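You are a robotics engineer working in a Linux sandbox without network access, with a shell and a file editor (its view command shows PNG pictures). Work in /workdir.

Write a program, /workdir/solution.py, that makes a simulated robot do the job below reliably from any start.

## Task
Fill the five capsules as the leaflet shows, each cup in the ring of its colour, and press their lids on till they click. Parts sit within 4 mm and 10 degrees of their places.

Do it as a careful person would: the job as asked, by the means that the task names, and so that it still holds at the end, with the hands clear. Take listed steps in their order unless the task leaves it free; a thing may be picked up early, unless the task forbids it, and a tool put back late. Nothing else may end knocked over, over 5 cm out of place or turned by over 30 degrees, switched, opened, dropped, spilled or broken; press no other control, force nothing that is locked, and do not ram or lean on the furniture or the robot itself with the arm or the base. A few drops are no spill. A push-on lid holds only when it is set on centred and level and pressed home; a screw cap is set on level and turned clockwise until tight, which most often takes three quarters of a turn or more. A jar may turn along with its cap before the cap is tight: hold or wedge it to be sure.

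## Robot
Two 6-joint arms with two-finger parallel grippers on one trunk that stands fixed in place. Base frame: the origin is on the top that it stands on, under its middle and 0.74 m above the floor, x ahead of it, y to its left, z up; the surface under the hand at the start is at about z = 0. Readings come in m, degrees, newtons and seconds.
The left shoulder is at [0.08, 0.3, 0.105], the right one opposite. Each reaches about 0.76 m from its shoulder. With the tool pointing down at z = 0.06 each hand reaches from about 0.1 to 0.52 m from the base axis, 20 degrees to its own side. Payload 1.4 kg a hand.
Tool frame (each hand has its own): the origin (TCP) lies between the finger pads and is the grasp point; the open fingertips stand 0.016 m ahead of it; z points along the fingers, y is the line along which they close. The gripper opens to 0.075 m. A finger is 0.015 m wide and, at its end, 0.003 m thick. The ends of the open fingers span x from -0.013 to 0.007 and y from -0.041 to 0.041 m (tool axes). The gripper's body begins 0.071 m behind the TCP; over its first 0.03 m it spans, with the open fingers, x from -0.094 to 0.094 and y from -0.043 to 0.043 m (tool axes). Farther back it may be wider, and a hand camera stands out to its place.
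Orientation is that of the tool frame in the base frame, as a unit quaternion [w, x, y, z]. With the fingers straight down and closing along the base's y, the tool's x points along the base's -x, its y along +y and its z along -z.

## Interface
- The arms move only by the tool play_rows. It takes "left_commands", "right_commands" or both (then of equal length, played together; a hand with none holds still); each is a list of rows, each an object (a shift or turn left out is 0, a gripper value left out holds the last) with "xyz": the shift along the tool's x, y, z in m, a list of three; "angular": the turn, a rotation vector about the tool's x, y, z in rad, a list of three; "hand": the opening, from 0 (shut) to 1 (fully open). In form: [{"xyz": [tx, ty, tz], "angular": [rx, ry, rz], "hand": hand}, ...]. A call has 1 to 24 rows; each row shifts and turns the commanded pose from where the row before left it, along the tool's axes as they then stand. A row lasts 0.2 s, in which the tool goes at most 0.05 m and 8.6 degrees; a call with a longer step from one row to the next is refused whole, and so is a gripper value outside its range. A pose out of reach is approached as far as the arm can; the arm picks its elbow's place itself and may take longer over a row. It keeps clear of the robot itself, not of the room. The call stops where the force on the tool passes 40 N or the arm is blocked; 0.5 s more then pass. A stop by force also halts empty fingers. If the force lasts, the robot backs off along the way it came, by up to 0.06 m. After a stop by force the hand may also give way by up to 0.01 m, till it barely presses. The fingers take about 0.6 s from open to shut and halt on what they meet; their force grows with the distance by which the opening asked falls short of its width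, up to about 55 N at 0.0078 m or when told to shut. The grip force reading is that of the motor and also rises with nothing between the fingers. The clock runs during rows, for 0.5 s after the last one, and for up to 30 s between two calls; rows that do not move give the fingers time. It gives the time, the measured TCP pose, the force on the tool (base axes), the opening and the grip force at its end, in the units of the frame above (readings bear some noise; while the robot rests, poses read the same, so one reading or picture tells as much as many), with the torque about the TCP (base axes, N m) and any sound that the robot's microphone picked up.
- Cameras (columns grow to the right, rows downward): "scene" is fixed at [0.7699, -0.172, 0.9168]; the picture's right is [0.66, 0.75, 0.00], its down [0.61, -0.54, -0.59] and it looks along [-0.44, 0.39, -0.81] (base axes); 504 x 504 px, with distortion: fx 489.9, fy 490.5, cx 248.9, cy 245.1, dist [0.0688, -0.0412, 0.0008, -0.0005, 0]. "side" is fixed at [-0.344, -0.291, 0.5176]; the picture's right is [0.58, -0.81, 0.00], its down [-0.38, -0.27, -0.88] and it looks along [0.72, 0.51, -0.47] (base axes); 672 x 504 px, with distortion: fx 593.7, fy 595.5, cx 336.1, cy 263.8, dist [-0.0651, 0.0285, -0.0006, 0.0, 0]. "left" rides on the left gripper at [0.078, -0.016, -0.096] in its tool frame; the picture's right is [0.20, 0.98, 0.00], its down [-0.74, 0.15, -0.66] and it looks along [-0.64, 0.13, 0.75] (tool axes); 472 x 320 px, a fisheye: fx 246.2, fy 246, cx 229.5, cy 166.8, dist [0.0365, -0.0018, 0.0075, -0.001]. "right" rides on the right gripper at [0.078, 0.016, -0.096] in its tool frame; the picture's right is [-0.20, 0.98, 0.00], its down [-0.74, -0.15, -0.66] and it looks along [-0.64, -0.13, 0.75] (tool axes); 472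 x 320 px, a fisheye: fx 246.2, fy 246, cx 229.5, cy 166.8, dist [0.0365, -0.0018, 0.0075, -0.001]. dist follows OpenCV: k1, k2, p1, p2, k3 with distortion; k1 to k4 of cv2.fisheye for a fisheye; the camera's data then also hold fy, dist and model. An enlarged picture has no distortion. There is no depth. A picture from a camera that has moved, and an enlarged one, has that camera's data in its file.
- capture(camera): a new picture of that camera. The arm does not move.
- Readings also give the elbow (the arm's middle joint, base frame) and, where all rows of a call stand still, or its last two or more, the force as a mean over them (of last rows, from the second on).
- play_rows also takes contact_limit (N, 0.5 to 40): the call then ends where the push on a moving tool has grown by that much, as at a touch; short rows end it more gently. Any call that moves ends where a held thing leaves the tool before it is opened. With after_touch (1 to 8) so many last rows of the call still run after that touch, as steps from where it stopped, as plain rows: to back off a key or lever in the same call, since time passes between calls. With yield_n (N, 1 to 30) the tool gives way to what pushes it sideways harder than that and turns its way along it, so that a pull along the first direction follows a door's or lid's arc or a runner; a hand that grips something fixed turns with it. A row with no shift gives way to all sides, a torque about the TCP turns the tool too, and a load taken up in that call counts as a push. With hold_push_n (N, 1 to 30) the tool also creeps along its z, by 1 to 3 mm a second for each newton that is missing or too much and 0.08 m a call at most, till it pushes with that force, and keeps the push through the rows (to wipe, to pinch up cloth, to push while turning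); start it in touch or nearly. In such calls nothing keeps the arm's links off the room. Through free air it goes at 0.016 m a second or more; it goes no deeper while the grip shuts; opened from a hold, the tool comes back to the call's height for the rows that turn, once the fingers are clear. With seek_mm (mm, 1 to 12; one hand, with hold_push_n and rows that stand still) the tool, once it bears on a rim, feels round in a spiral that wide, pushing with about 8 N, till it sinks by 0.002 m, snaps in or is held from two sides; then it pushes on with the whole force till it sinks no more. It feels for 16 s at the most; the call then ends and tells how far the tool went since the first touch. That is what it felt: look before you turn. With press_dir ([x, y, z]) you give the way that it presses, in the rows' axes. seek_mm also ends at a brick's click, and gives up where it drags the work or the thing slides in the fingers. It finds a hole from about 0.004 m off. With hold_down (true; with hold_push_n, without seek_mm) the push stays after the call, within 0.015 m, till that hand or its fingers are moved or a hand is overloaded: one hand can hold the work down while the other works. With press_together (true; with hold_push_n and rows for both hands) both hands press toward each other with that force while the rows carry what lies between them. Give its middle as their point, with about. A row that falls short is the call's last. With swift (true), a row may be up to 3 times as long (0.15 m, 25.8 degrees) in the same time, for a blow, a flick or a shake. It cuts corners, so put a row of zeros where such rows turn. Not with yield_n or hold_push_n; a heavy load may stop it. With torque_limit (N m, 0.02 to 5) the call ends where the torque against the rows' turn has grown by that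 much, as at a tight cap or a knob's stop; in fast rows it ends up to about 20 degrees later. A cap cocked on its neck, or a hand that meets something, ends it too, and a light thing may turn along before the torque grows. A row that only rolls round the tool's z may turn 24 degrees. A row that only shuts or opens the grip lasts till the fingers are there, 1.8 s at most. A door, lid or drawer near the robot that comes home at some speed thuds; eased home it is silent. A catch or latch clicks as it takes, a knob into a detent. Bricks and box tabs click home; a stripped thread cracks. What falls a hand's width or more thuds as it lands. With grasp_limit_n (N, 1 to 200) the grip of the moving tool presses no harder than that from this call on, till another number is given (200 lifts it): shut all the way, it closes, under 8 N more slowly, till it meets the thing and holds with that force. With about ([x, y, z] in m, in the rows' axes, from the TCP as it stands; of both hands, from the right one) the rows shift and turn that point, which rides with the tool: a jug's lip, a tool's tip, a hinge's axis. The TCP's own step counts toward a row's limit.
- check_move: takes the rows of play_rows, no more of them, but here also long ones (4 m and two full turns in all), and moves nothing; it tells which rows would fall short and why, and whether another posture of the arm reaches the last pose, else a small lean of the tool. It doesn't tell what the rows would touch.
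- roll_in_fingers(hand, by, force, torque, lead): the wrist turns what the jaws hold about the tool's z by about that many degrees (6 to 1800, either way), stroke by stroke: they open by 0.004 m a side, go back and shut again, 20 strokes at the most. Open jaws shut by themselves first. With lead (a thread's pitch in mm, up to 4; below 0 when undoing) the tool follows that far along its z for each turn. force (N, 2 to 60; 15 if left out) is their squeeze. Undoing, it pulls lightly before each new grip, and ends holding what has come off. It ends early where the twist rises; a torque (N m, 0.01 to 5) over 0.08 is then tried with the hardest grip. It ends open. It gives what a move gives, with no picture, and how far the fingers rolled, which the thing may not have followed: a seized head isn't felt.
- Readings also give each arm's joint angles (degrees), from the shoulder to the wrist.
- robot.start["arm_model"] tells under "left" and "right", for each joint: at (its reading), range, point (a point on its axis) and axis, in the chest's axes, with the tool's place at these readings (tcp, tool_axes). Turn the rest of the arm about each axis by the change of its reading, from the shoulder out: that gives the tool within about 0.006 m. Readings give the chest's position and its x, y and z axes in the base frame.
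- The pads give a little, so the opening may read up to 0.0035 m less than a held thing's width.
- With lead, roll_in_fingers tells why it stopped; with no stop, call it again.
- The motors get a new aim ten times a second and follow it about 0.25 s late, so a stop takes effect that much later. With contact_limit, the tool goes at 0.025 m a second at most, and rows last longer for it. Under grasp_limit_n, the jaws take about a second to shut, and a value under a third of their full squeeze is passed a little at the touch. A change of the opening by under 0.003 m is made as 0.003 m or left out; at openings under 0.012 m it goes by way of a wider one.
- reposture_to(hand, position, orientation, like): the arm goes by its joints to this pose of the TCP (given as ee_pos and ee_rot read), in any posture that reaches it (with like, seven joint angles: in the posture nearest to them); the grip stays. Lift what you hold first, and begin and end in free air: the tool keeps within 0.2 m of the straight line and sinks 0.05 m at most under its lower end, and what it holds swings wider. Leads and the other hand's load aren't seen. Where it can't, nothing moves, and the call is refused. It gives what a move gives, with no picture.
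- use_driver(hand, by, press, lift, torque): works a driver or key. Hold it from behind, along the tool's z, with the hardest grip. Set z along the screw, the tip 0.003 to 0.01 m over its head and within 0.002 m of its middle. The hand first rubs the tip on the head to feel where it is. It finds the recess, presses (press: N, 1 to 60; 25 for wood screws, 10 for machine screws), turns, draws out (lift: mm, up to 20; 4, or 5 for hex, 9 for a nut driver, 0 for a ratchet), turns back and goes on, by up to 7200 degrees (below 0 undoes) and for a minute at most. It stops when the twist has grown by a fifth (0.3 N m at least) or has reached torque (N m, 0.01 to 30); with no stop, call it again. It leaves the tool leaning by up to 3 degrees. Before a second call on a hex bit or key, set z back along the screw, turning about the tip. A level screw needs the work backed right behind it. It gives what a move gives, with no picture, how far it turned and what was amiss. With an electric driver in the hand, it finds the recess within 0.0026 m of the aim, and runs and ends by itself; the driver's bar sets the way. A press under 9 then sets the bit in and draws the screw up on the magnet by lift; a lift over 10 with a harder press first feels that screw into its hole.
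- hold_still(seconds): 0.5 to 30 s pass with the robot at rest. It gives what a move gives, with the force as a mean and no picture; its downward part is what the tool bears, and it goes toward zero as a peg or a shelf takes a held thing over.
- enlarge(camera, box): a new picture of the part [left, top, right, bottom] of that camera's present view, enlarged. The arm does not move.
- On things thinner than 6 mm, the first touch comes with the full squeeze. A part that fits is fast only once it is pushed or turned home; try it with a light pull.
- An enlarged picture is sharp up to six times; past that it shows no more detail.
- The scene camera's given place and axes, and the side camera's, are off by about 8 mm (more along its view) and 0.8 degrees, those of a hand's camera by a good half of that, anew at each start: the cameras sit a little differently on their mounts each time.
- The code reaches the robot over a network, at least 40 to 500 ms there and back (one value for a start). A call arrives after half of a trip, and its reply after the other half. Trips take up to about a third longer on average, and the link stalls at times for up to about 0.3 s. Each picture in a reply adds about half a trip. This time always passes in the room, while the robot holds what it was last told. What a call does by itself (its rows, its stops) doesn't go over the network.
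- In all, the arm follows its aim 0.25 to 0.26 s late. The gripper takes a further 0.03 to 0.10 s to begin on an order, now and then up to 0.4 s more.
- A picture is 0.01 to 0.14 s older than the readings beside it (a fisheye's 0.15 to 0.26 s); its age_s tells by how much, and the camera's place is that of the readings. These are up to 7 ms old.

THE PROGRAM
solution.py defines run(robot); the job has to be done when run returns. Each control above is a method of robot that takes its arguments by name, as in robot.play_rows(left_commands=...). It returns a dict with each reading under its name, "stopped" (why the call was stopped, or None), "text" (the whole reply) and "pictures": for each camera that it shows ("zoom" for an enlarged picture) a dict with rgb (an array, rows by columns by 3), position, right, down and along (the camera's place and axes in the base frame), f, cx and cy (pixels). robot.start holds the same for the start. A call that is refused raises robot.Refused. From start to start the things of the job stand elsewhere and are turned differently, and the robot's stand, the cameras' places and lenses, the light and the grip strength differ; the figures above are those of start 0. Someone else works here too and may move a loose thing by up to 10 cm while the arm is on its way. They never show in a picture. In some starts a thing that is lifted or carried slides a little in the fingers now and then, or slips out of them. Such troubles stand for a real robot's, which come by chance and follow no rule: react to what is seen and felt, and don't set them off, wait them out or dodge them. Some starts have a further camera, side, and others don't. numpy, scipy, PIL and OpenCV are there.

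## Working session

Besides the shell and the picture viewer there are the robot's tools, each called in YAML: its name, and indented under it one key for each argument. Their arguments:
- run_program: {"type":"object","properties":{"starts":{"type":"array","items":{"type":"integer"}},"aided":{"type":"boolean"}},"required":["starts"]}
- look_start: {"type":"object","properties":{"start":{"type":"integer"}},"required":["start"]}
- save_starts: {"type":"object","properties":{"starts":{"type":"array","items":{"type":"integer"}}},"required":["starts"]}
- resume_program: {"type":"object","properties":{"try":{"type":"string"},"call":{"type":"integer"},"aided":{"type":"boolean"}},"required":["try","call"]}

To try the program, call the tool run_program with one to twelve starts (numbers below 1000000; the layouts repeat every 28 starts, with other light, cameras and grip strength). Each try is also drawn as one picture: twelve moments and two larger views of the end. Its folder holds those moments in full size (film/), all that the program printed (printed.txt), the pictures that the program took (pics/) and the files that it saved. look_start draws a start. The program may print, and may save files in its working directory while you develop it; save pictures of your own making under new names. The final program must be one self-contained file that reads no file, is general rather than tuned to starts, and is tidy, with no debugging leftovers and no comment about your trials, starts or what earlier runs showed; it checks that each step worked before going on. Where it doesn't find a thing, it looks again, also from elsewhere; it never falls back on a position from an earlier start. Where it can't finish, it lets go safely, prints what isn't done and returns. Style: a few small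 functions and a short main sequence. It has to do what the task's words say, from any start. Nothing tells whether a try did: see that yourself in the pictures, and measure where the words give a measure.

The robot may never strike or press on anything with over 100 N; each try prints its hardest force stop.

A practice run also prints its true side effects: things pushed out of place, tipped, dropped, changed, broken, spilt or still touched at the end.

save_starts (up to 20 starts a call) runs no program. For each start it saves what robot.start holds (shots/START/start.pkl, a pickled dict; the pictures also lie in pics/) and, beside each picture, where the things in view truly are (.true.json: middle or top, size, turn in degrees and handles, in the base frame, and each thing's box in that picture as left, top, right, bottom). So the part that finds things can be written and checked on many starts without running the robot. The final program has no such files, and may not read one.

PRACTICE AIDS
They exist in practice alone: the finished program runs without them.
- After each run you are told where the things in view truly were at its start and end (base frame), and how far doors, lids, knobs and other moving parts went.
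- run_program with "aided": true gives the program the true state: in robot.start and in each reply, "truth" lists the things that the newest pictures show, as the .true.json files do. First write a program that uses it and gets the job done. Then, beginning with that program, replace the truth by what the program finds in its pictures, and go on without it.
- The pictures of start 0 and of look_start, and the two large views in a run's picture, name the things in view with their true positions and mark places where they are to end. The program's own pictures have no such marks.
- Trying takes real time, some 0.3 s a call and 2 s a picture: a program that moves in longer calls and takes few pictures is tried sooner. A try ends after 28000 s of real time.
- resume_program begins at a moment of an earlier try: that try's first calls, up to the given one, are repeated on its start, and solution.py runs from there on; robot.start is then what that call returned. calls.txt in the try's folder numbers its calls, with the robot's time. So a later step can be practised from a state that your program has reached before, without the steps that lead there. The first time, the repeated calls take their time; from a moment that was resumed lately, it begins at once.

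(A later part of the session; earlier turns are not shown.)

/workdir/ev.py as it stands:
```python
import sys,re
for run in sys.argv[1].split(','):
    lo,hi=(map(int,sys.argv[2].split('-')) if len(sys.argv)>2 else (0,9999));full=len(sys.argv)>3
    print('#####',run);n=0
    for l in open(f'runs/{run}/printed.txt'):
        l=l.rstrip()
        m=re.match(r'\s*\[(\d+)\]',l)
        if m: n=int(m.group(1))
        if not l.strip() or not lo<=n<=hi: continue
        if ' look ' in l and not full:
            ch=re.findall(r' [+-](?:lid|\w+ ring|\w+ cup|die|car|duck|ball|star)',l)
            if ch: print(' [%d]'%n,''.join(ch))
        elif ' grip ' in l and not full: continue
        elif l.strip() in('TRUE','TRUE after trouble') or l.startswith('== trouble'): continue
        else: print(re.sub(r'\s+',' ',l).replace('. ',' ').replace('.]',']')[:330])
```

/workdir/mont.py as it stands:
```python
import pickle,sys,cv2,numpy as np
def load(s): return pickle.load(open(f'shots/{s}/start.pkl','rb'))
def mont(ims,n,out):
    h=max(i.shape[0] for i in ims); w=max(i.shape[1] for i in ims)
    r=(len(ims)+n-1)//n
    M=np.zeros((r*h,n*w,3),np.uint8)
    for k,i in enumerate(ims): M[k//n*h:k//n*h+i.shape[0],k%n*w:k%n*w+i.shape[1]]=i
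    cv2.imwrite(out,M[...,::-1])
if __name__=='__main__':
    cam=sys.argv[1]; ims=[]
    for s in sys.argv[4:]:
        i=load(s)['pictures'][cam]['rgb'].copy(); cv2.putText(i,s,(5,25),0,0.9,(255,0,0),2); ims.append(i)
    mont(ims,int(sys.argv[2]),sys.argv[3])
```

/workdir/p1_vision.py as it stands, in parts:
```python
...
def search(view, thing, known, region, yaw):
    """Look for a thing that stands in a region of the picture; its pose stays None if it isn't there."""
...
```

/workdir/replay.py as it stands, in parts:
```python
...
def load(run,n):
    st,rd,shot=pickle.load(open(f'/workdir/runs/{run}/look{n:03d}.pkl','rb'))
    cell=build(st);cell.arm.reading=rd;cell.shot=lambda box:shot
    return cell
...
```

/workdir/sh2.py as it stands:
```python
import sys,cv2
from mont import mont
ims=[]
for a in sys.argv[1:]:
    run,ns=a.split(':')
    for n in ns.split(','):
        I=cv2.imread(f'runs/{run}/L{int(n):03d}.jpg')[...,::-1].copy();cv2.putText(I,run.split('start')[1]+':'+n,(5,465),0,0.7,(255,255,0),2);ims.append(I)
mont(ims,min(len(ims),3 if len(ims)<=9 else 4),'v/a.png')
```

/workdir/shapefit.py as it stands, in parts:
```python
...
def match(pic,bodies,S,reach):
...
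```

```bash
cd /workdir && cat > ev3.py <<'E'
import sys,re,glob,os,numpy as np
# toy drops: estimate at release, truth at release, truth after, inspect
def nums(s): return [float(x) for x in re.findall(r'-?\d+\.?\d*',s)]
C=dict(duck='green',die='pink',car='blue',star='red',ball='yellow');SY=dict(duck=360,die=90,car=360,star=72,ball=1)
R={k:[] for k in C}
for d in sorted(sum((glob.glob('runs/%s_start*'%a) for a in sys.argv[1].split(',')),[])):
    f=d+'/log.txt';L=open(f if os.path.exists(f) else d+'/printed.txt').read().split('\n');cup={};cur=None;n=0
    for l in L:
        m=re.match(r'\s*\[(\d+)\]',l)
        if m: n=int(m.group(1))
        m=re.match(r'\s*release (duck|die|car|star|ball) est (\[.*?\]) true (.*)',l)
        if m: cur=dict(name=m.group(1),est=nums(m.group(2)),held=nums(m.group(3)),run=d[5:].replace('start',''),n=n,cup=cup.get(C[m.group(1)]))
        if cur and 'inspect '+cur['name'] in l: cur['insp']=nums(l)
        if 'TRUE' in l:
            for p in l.split(';'):
                m=re.search(r'(\w+) cup (.*)',p)
                if m: cup[m.group(1)]=nums(m.group(2))
            if cur:
                a=[nums(p[p.index('['):]) for p in l.split(';') if cur['name'] in p]
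                cur['after']=a[0] if a else None;cur['cup']=cup.get(C[cur['name']]);R[cur['name']].append(cur);cur=None
w=lambda a,p:(a+p/2)%p-p/2
for k,rs in R.items():
    print(k)
    for r in rs:
        c=np.array(r['cup'][:2]);f=lambda a:'(%+d,%+d) z%d y%+d t%d'%(*(a[:2]-c),a[2],w(a[3]+135,SY[k]),a[4]) if a else '?'
        e=r['est'];i=r.get('insp')
        print('  %-7s %3d est(%+.1f,%+.1f,%.1f) y%+.0f | held %-22s| after %-22s| insp %s'%(r['run'],r['n'],*e[:3],w(e[5],SY[k]),f(r['held']),f(r['after']),'(%+.1f,%+.1f) y%+.0f m%.2f'%(*i[:2],w(i[5],SY[k]),i[6]) if i else '?'))
E
python ev3.py 029
```

```text
duck
  029_10  240 est(-0.1,-0.9,8.6) y-0 | held (-5,-1) z51 y+46 t39  | after (-8,+0) z43 y+53 t50  | insp (-4.3,-0.1) y+36 m0.42
  029_16  267 est(-0.7,-0.1,6.4) y-0 | held (-3,-4) z53 y+0 t2    | after (-2,-5) z42 y+2 t0    | insp (-2.5,-4.3) y+3 m0.58
  029_17  208 est(+0.2,+0.5,7.5) y+0 | held (+0,-1) z50 y-1 t3    | after (+0,+0) z42 y-3 t0    | insp (-0.1,-0.1) y-1 m0.64
  029_18  224 est(+0.2,+0.1,5.4) y-0 | held (+1,-2) z49 y-2 t1    | after (+0,-1) z42 y-1 t0    | insp (+0.1,-1.9) y-0 m0.68
  029_20  255 est(-0.6,-0.1,5.2) y+0 | held (-3,-2) z48 y-5 t5    | after (-2,-2) z42 y-13 t0   | insp (-1.0,-2.6) y-13 m0.62
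  029_23  249 est(+0.1,+1.1,8.6) y-0 | held (+0,+0) z52 y-2 t1    | after (-3,-2) z42 y-2 t0    | insp (-3.4,-2.6) y-0 m0.72
  029_24  259 est(-0.0,+0.4,1.6) y-0 | held (+107,+105) z17 y+0 t0| after (+107,+105) z17 y+0 t0| insp ?
  029_6   239 est(-0.4,-0.5,10.7) y-2 | held (+0,-2) z54 y+1 t2    | after (+0,-2) z42 y+1 t0    | insp (-1.0,-2.6) y+2 m0.59
die
  029_10  272 est(-1.4,-0.6,9.6) y+0 | held (-2,+0) z49 y+0 t0    | after (-3,+0) z40 y-1 t0    | insp ?
  029_16  314 est(-0.0,-1.4,10.8) y-0 | held (-1,+0) z52 y+0 t1    | after (-1,+0) z40 y+0 t0    | insp ?
  029_17  239 est(-0.5,+1.2,8.8) y+0 | held (-1,+1) z49 y+1 t1    | after (-1,+1) z40 y+0 t0    | insp (-0.9,+1.4) y+0 m0.68
  029_18  259 est(-0.2,+1.3,12.3) y+0 | held (-1,+1) z53 y+0 t2    | after (+0,+0) z40 y-1 t0    | insp ?
  029_20  291 est(-1.2,-0.4,8.5) y-0 | held (-3,+1) z49 y+0 t2    | after (-3,+2) z40 y-4 t0    | insp (-3.2,+1.0) y-5 m0.75
  029_23  278 est(+0.1,-0.6,10.8) y+0 | held (+0,-1) z50 y+0 t1    | after (+0,-2) z40 y+0 t0    | insp ?
  029_24  300 est(+1.9,+0.5,1.3) y-1 | held (+2,+0) z41 y+2 t0    | after (+31,-16) z92 y+17 t16| insp ?
  029_6   271 est(+0.2,+0.8,9.0) y-0 | held (+0,+2) z49 y+0 t1    | after (+0,+2) z40 y+0 t0    | insp (+0.5,+1.1) y-1 m0.62
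car
  029_10  304 est(-0.7,+0.5,6.0) y+0 | held (+1,+0) z47 y-1 t0    | after (+1,+0) z39 y-1 t0    | insp (-0.7,-2.7) y-2 m0.53
  029_16  359 est(-0.5,+0.1,8.1) y-0 | held (-2,-1) z49 y+0 t2    | after (-1,-1) z39 y+0 t0    | insp (-1.1,+4.4) y-89 m0.47
  029_17  273 est(-0.5,-0.3,8.3) y-0 | held (-2,+0) z50 y+8 t2    | after (-3,-2) z39 y-8 t0    | insp ?
  029_18  290 est(-0.6,-0.5,7.7) y+1 | held (+0,-1) z48 y+5 t2    | after (-1,+0) z39 y+10 t0   | insp ?
  029_20  324 est(-0.1,-0.3,8.1) y-0 | held (+1,-2) z48 y-2 t1    | after (+1,-3) z40 y-3 t7    | insp ?
  029_23  320 est(+0.4,+0.5,9.7) y+0 | held (+0,+0) z51 y+1 t1    | after (+1,+0) z39 y+1 t0    | insp ?
  029_6   307 est(-0.6,-0.2,8.3) y+1 | held (+0,+2) z49 y+7 t7    | after (+2,+3) z39 y+5 t0    | insp ?
star
  029_10  334 est(+0.4,-0.1,23.7) y-0 | held (+1,-1) z61 y+0 t1    | after (+1,-1) z39 y+1 t0    | insp (+1.2,-0.2) y+2 m0.61
  029_16  395 est(+0.0,-0.6,18.9) y+0 | held (+0,-2) z57 y+0 t1    | after (+1,-2) z39 y+1 t0    | insp (+1.4,+0.2) y+0 m0.50
  029_17  308 est(+0.2,+1.6,20.9) y-1 | held (+3,+0) z58 y+0 t1    | after (+2,-2) z39 y-3 t0    | insp (+1.8,-0.4) y-3 m0.57
  029_18  331 est(+2.0,+0.9,22.3) y+0 | held (+5,+1) z60 y+0 t2    | after (+6,+0) z39 y+1 t0    | insp (+5.1,+1.1) y+1 m0.54
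  029_20  356 est(-0.5,+2.3,20.7) y+0 | held (+0,+0) z56 y-1 t1    | after (+1,+0) z39 y-2 t0    | insp ?
  029_23  348 est(-0.5,-0.2,20.9) y+0 | held (+1,-1) z59 y+0 t1    | after (+1,-1) z39 y+0 t0    | insp (+1.1,+0.2) y+0 m0.62
  029_24  382 est(+1.2,-0.3,20.0) y+0 | held (+1,-1) z58 y+1 t0    | after (+2,+0) z39 y+3 t0    | insp (+1.9,+0.6) y+3 m0.54
  029_6   340 est(+0.3,+0.1,20.8) y+2 | held (+1,-1) z59 y+2 t1    | after (+1,-1) z39 y+1 t0    | insp (+1.3,+0.7) y+1 m0.62
ball
  029_10  378 est(-1.3,-0.8,22.2) y+0 | held (-2,+0) z63 y+0 t113  | after (-7,+0) z42 y+0 t114  | insp (-5.6,-0.9) y+0 m0.66
  029_16  437 est(+0.5,-0.3,19.9) y+0 | held (+1,+0) z64 y+0 t1    | after (+1,-1) z42 y+0 t0    | insp (+0.2,-0.6) y-0 m0.91
  029_17  339 est(-0.9,+1.2,19.2) y+0 | held (+1,+0) z62 y+0 t0    | after (+1,+0) z42 y+0 t0    | insp (+0.0,+0.7) y+0 m0.94
  029_18  374 est(+0.3,+1.3,19.3) y+0 | held (+1,+1) z62 y+0 t1    | after (+1,+1) z42 y+0 t0    | insp (+1.1,+0.9) y-0 m0.83
  029_20  396 est(-1.1,+1.4,18.5) y+0 | held (-1,+2) z62 y+0 t1    | after (+2,-5) z43 y+0 t31   | insp (+2.8,-5.3) y+0 m0.94
  029_23  386 est(-1.1,+0.1,20.5) y+0 | held (+7,-2) z59 y+0 t1    | after (+6,-2) z43 y+0 t1    | insp (+5.7,-1.8) y-0 m0.92
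  029_24  431 est(+1.0,+1.6,18.8) y+0 | held (-176,-55) z62 y+0 t1 | after (-176,-55) z39 y+0 t0 | insp (+0.0,+1.3) y+0 m0.99
  029_6   388 est(+0.4,+0.7,21.1) y+0 | held (+2,+0) z64 y+0 t3    | after (+2,+0) z42 y+0 t0    | insp (+1.1,-0.1) y-0 m0.97
```

```bash
cd /workdir && python ev.py 029_start24 222-312 full | cut -c1-175 | grep -v "grip 0.0 -> .* [5-7]\.. N" | head -50; python sh2.py 029_start24:$(ls runs/029_start24/L*.jpg | sed 's/.*L\([0-9]*\).jpg/\1/' | awk '$1>228 && $1<312' | awk 'NR%2==0' | head -12 | paste -sd,)
python - <<'E'
import pickle,glob,numpy as np
for f in sorted(glob.glob('/workdir/shots/*/start.pkl'),key=lambda f:int(f.split('/')[-2])):
    p=pickle.load(open(f,'rb'))['pictures']['scene'];d=np.array(p['position'])-[.368,.141,.04]
    print(f.split('/')[-2],'az %.0f el %.0f d %.2f f%.0f'%(np.degrees(np.arctan2(d[1],d[0])),np.degrees(np.arctan2(d[2],np.hypot(*d[:2]))),np.linalg.norm(d),p['f']),p['rgb'].shape[:2],end=' | ')
E
```

```text
##### 029_start24
 [226] look 0.4s miss [ 4.3 -3.7 -12.8 -0.4 -0.6 -0.3] jump [-0.8 0.9 0.1 0 0 -0 ]
 [227] grip 0.0 -> 11.7 mm, 11.4 N
 [228] look 0.4s miss [ 2.9 -2 -1 -0.4 -1 -0.1] jump [-0.4 -1 0.8 -0 0.2 0 ]
 [231] look 0.2s miss [-17.4 10.1 20.8 0.9 0.9 -1 ] jump [-1.3 0.5 -2.4 0.6 0.6 0.3] hold [ 8.2 -9.9 42.7 -0.9 0.8] m0.06
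 [237] look 0.3s miss [-4.9 2.4 2.4 0.6 1.2 0.3] jump [-0.5 0.1 0.9 -0.2 -0.1 0.1] hold [ 8.2 -9.9 42.7 -1.2 0.6] m0.00
 [243] look 0.3s miss [-4.9 1.8 -0 0.4 1.1 -0 ] jump [ 0.2 -0.1 0.1 0.1 0 -0 ] hold [ 8.2 -9.9 42.7 -1 0.4] m0.00
 [249] look 0.2s miss [-3 0.9 0.3 0.1 0.3 1.2] jump [-0.2 -0.2 0.1 -0.1 -0.1 0.1] hold [ 8.2 -9.9 42.7 -0.3 0.1] m0.00
 [254] look 0.3s miss [-1.5 1.2 1 0.3 0.5 -1.4] jump [-0.4 -0.1 -0.1 0.1 0.1 0 ] hold [ 8.2 -9.9 42.7 -0.4 0.3] m0.00 car?0.25
 [256] look 0.2s miss [-5 1.5 5.1 0.1 1 0.4] jump [ 0 -0.1 0.3 -0.2 -0.7 -0 ] hold [ 8.2 -9.9 42.7 -1 0.1] m0.00 green cup?0.18
 [259] look 0.2s miss [-0.8 -0.6 1 0.3 -0.5 0.1] jump [ 0.4 0.8 -0.2 -0.3 0.5 0.2] hold [ 8.2 -9.9 42.7 0.6 0.4] m0.00 green cup?0.11
 release duck est [-0 0.4 1.6 -0.4 0.6 -0.1] true ['[550 269 17] y-135 t0']
 [260] grip 0.0 -> 8.6 mm, 24.4 N
 [261] grip 0.0 -> 8.6 mm, 24.3 N
 [262] grip 0.0 -> 8.6 mm, 24.1 N
 [263] grip 12.1 -> 11.7 mm, 0.2 N
 [265] grip 6.7 -> 7.5 mm, 4.6 N
 [268] look 0.4s miss [ 3.1 -1.5 14.4 0.1 -1 -1.6] jump [-3.5 2.3 -0.4 -0.5 -0.8 1.4]
the duck isn't where it was
 TRUE capsule holder [371 140 24] y-134 t0; green cup [443 164 44] y-159 t8; toy duck [550 269 17] y-135 t0; pink cup [393 118 43] y-162 t0; toy die [285 3 15] y-135 t0; blue 
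== put_toy green True: call 269, t=470
 [270] grip 29.0 -> 29.5 mm, 0.1 N
 [273] look 0.2s miss [ 1.7 7 0.9 0.6 1.3 -2.7] jump [-6.6 -2 0.1 1.2 -0.5 2.1]
 [276] look 0.2s miss [-4.9 -3.6 0.1 1.3 -0.5 -0.2] jump [ 4.8 3.1 -0.2 -0.9 0.9 -0.4]
 [279] look 0.2s miss [ 1.6 0.3 0.4 0.8 -0.3 1.2] jump [-1.4 -0.7 -0.1 0.1 0.3 -0.4]
 [282] look 0.2s miss [-0.6 0.2 0.3 -0.5 0.2 0.4] jump [ 0.6 -0 -0.2 0.3 -0.1 0.3]
 [283] grip 0.0 -> 17.4 mm, 15.6 N
 [284] look 0.2s miss [ 1.6 1 0 0 0.1 -0.1] jump [-0 -0 0.1 -0 -0 0 ]
 [287] look 0.4s miss [ 3.5 -1.2 10 -1.5 -2.6 -0.6] jump [-3.1 1.3 1 0.9 0.8 0.8] hold [ 5 1.6 26.9 2.6 -1.5] m0.15 green cup?0.34 yellow cup?0.45
 [290] look 0.3s miss [ 1 0.4 0 0.1 -0.1 -1 ] jump [-1.1 -0.5 0.7 0.1 -0 0 ] hold [ 5.3 0 27.4 0.2 0.2] m0.73 green cup?0.35 yellow cup?0.09
 [295] look 0.3s miss [-2.6 2.4 0.3 -0.3 0.8 -1.2] jump [ 0.4 -0.7 -0.3 0.4 0.2 0.3] hold [ 5.3 -0.1 27.4 -0.7 -0.3] m0.70 green cup?0.38
 [297] look 0.4s miss [ 0.5 0.1 0.6 -0.4 0.4 -0.2] jump [-0.4 0.5 -0.3 -0.4 -0.2 -0.2] hold [ 5.3 -0 27.4 -0.4 -0.4] m0.73 green cup?0.34 yellow cup?0.16
 [299] look 0.3s miss [-0.8 0.2 8.7 0.1 -0.8 0.6] jump [-0.1 0.6 -0.1 -0.5 -0.1 -0.6] hold [ 5.3 -0 27.4 0.8 0.2] m0.73 green cup?0.36 yellow cup?0.01 red cup?0.35
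 [300] look 0.3s miss [ 1.3 0.9 0.1 -0.1 0.1 -0.1] jump [ 0.1 -0 -0.1 0 -0 0 ] hold [ 5.3 -0 27.4 0.8 0.2] m0.73 green cup?0.35 yellow cup?0.01 red cup?0.37
 release die est [ 1.9 0.5 1.3 -0.2 0.8 -0.6] true ['[395 118 41] y-133 t0']
 [304] grip 21.1 -> 20.0 mm, 0.1 N
 [306] grip 15.0 -> 17.2 mm, 17.3 N
 [309] look 1.2s miss [ 0.3 2.2 6.3 -1 -1.4 0.3] jump [-0.8 -1.6 0.8 0.7 0.7 -0.6] -car pink cup?0.43 green cup?0.32
the die isn't where it was
 TRUE green cup [442 164 43] y-164 t0; pink cup [393 118 43] y-164 t0; toy die [424 102 92] y-118 t16; yellow cup [503 193 26] y77 t32
== put_toy pink True: call 310, t=537
 [312] look 0.7s miss [-1.5 -1.8 -0 0.3 0.7 -0.4] jump [-1.6 2.8 1.2 -0 0 0.1] +car yellow cup?0.31
0 az -38 el 60 d 1.01 f490 (504, 504) | 1 az -19 el 50 d 0.99 f523 (504, 504) | 3 az 2 el 56 d 1.31 f680 (504, 504) | 4 az -33 el 52 d 1.00 f488 (504, 504) | 5 az -3 el 53 d 0.98 f478 (504, 504) | 6 az -59 el 58 d 1.01 f514 (504, 504) | 7 az 73 el 47 d 1.39 f680 (504, 504) | 8 az -9 el 46 d 0.98 f518 (504, 504) | 9 az 16 el 39 d 1.28 f680 (504, 504) | 10 az -153 el 38 d 0.98 f604 (504, 504) | 11 az 86 el 37 d 1.29 f680 (504, 504) | 12 az -13 el 52 d 1.00 f550 (504, 504) | 13 az -71 el 57 d 1.00 f542 (504, 504) | 14 az 18 el 50 d 1.32 f680 (504, 504) | 16 az -151 el 38 d 1.33 f680 (504, 504) | 17 az -29 el 50 d 0.99 f491 (504, 504) | 18 az -48 el 51 d 0.99 f485 (504, 504) | 19 az -152 el 36 d 1.32 f680 (504, 504) | 20 az -16 el 57 d 1.02 f484 (504, 504) | 21 az -9 el 52 d 0.99 f468 (504, 504) | 22 az 70 el 37 d 1.06 f552 (504, 504) | 23 az -158 el 40 d 1.03 f632 (504, 504) | 24 az -0 el 51 d 1.31 f680 (504, 504) | 25 az 8 el 43 d 1.34 f680 (504, 504) | 26 az 29 el 44 d 1.29 f680 (504, 504) | 27 az -26 el 53 d 0.96 f474 (504, 504) | 28 az 41 el 58 d 1.02 f581 (504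, 504) | 29 az -34 el 53 d 1.00 f488 (504, 504) | 30 az -87 el 57 d 1.01 f606 (504, 504) | 43 az 34 el 49 d 1.06 f637 (504, 504) | 
```

View /workdir/v/a.png

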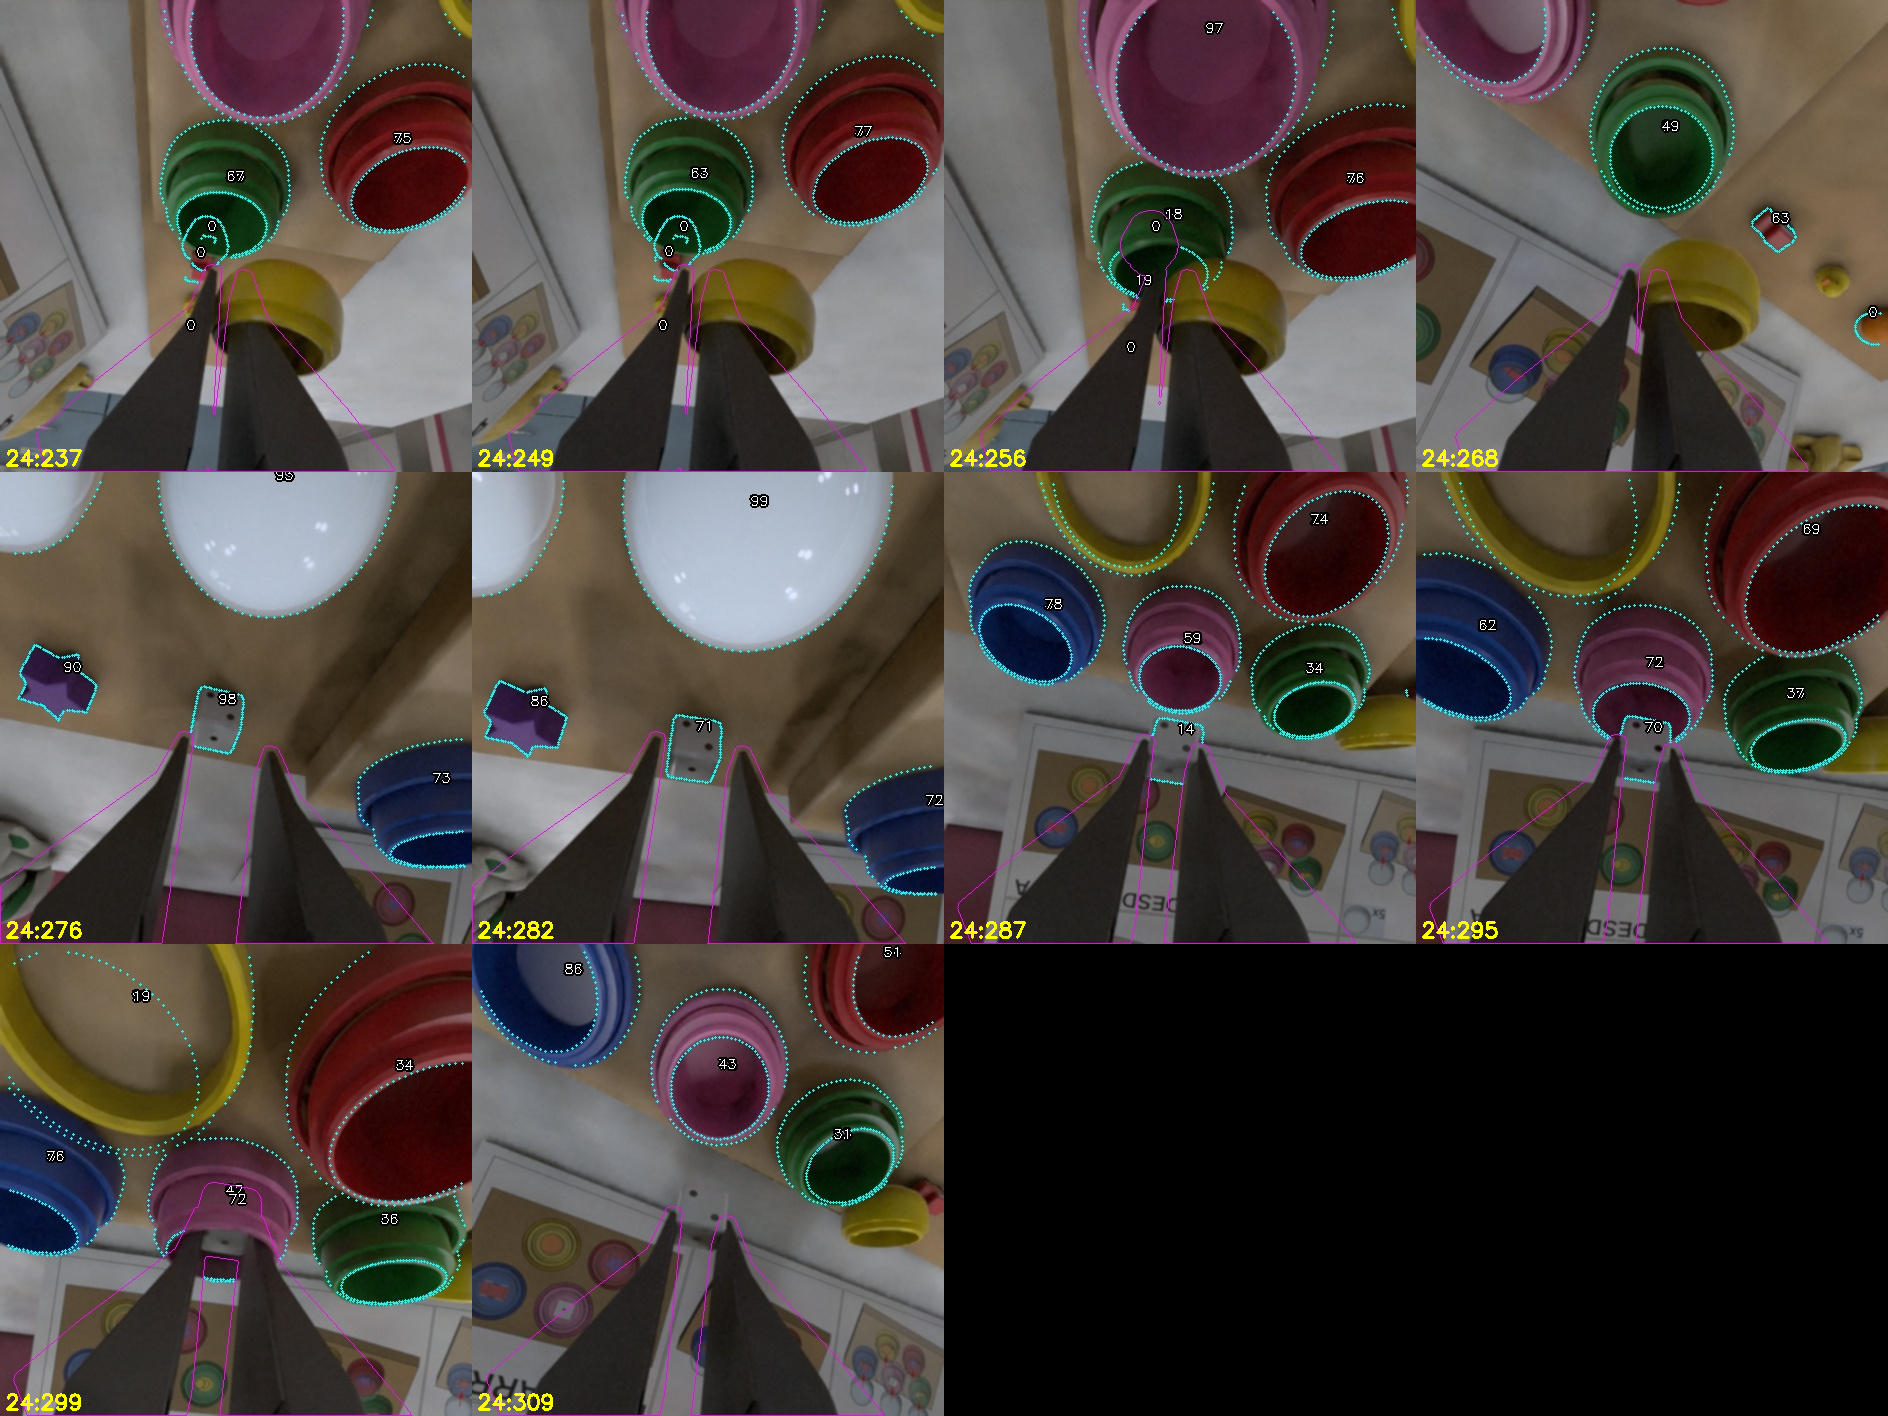

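```bash
cd /workdir && python ev.py 029_start24 100-226 | grep -v TRUE | cut -c1-120; python ev.py 029_start23 360-387 full | cut -c1-150; python sh2.py 029_start24:$(grep -h '+duck' runs/029_start24/printed.txt | sed 's/^ *\[\([0-9]*\).*/\1/' | tail -1),217 029_start23:$(ls runs/029_start23/L*.jpg | sed 's/.*L\([0-9]*\).jpg/\1/' | awk '$1>368 && $1<388' | sed -n '1p;3p;4p;7p' | paste -sd,) 029_start17:557,559
```

```text
##### 029_start24
 inspect pink cup [-0.9 0.9 -0.5 0.1 0.1 -0 ] m0.80 s0.89
== set_cup pink True: call 102, t=176
 release blue cup est [ 0.6 0.7 10.9 -0.8 0.4 172.1] true ['[342 74 46] y171 t2']
 inspect blue cup [ 0.6 1.7 0.2 3.8 -0.9 0 ] m0.76 s0.88
== set_cup blue True: call 135, t=229
 release red cup est [ 1.1 0.4 11.3 -1.1 -1.4 -157.8] true ['[370 188 43] y-153 t2']
 inspect red cup [ 0.1 0.7 -0.2 -0.7 -0.1 -0 ] m0.92 s0.85
== set_cup red True: call 160, t=267
 release yellow cup est [ 0.9 1.1 11 -1 0.4 178.2] true ['[323 142 46] y-177 t1']
 inspect yellow cup [ 0.7 1.4 0.3 3 -0.5 0 ] m0.99 s0.86
== set_cup yellow True: call 188, t=313
##### 029_start23
 [362] look 0.1s miss [-2 -2 -4.7 0.1 0.6 -0 ] jump [ 1 0.5 -0.3 -0 0.1 0 ]
 [364] look 0.1s miss [ 0.5 1.6 -0.4 0.1 -0.1 0.1] jump [-0.7 -1 0.1 0 0 -0.1]
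 [370] look 0.1s miss [ 0.6 -1.5 1.9 -0.2 -0.3 -0.1] jump [ 0.1 1.2 0.3 -0 0 0 ]
 [374] look 0.1s miss [ 0.1 -0.4 2 0.4 -0.1 -0.7] jump [ 0.2 0.3 -0.5 0 0 0.1]
 [375] grip 0.0 -> 22.7 mm, 11.1 N
 [376] look 0.1s miss [-6.4 -1.9 3.5 -0 0 0 ] jump [ 6 1.8 -3.3 0.1 -0.1 0.1]
 [379] look 0.4s miss [-0.4 2.5 -6.4 -0.1 0.2 -0.2] jump [ 0.5 -1.7 0.5 0.6 0.6 0.2] hold [ 6.9 -2.1 16.4 -0.1 -0.3] m0.58
 [381] look 0.3s miss [ 0.1 -0.6 0.7 -0.1 -0.4 -0.4] jump [0.2 0.6 0.1 0.1 0.2 0.2] hold [ 6.5 -2.4 16.1 0.5 -0.2] m0.51
 [383] look 0.3s miss [ 1.1 -1.1 0.9 0.2 0.4 0.4] jump [-0.3 0.9 -0.5 -0.3 -0.4 -0.2] hold [ 6.5 -2.4 16.1 -0.4 0.1] m0.51
 [386] look 0.3s miss [ 0.7 -0.6 -0.4 0.2 0.5 0.4] jump [ 0 0 -0 0.1 0 0 ] hold [ 6.5 -2.4 16.1 -0.5 0.2] m0.51
 release ball est [-1.1 0.1 20.5 -0.2 -0.5 -0 ] true ['[328 137 59] y-175 t1']
 [387] grip 0.0 -> 22.9 mm, 5.8 N[ WARN:0@0.023] global loadsave.cpp:275 findDecoder imread_('runs/029_start24/L217.jpg'): can't open/read file: check file path/integrity
Traceback (most recent call last):
  File "/workdir/sh2.py", line 7, in <module>
    I=cv2.imread(f'runs/{run}/L{int(n):03d}.jpg')[...,::-1].copy();cv2.putText(I,run.split('start')[1]+':'+n,(5,465),0,0.7,(255,255,0),2);ims.append(I)
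      ~~~~~~~~~~~~~~~~~~~~~~~~~~~~~~~~~~~~~~~~~~~^^^^^^^^^^
TypeError: 'NoneType' object is not subscriptable
```

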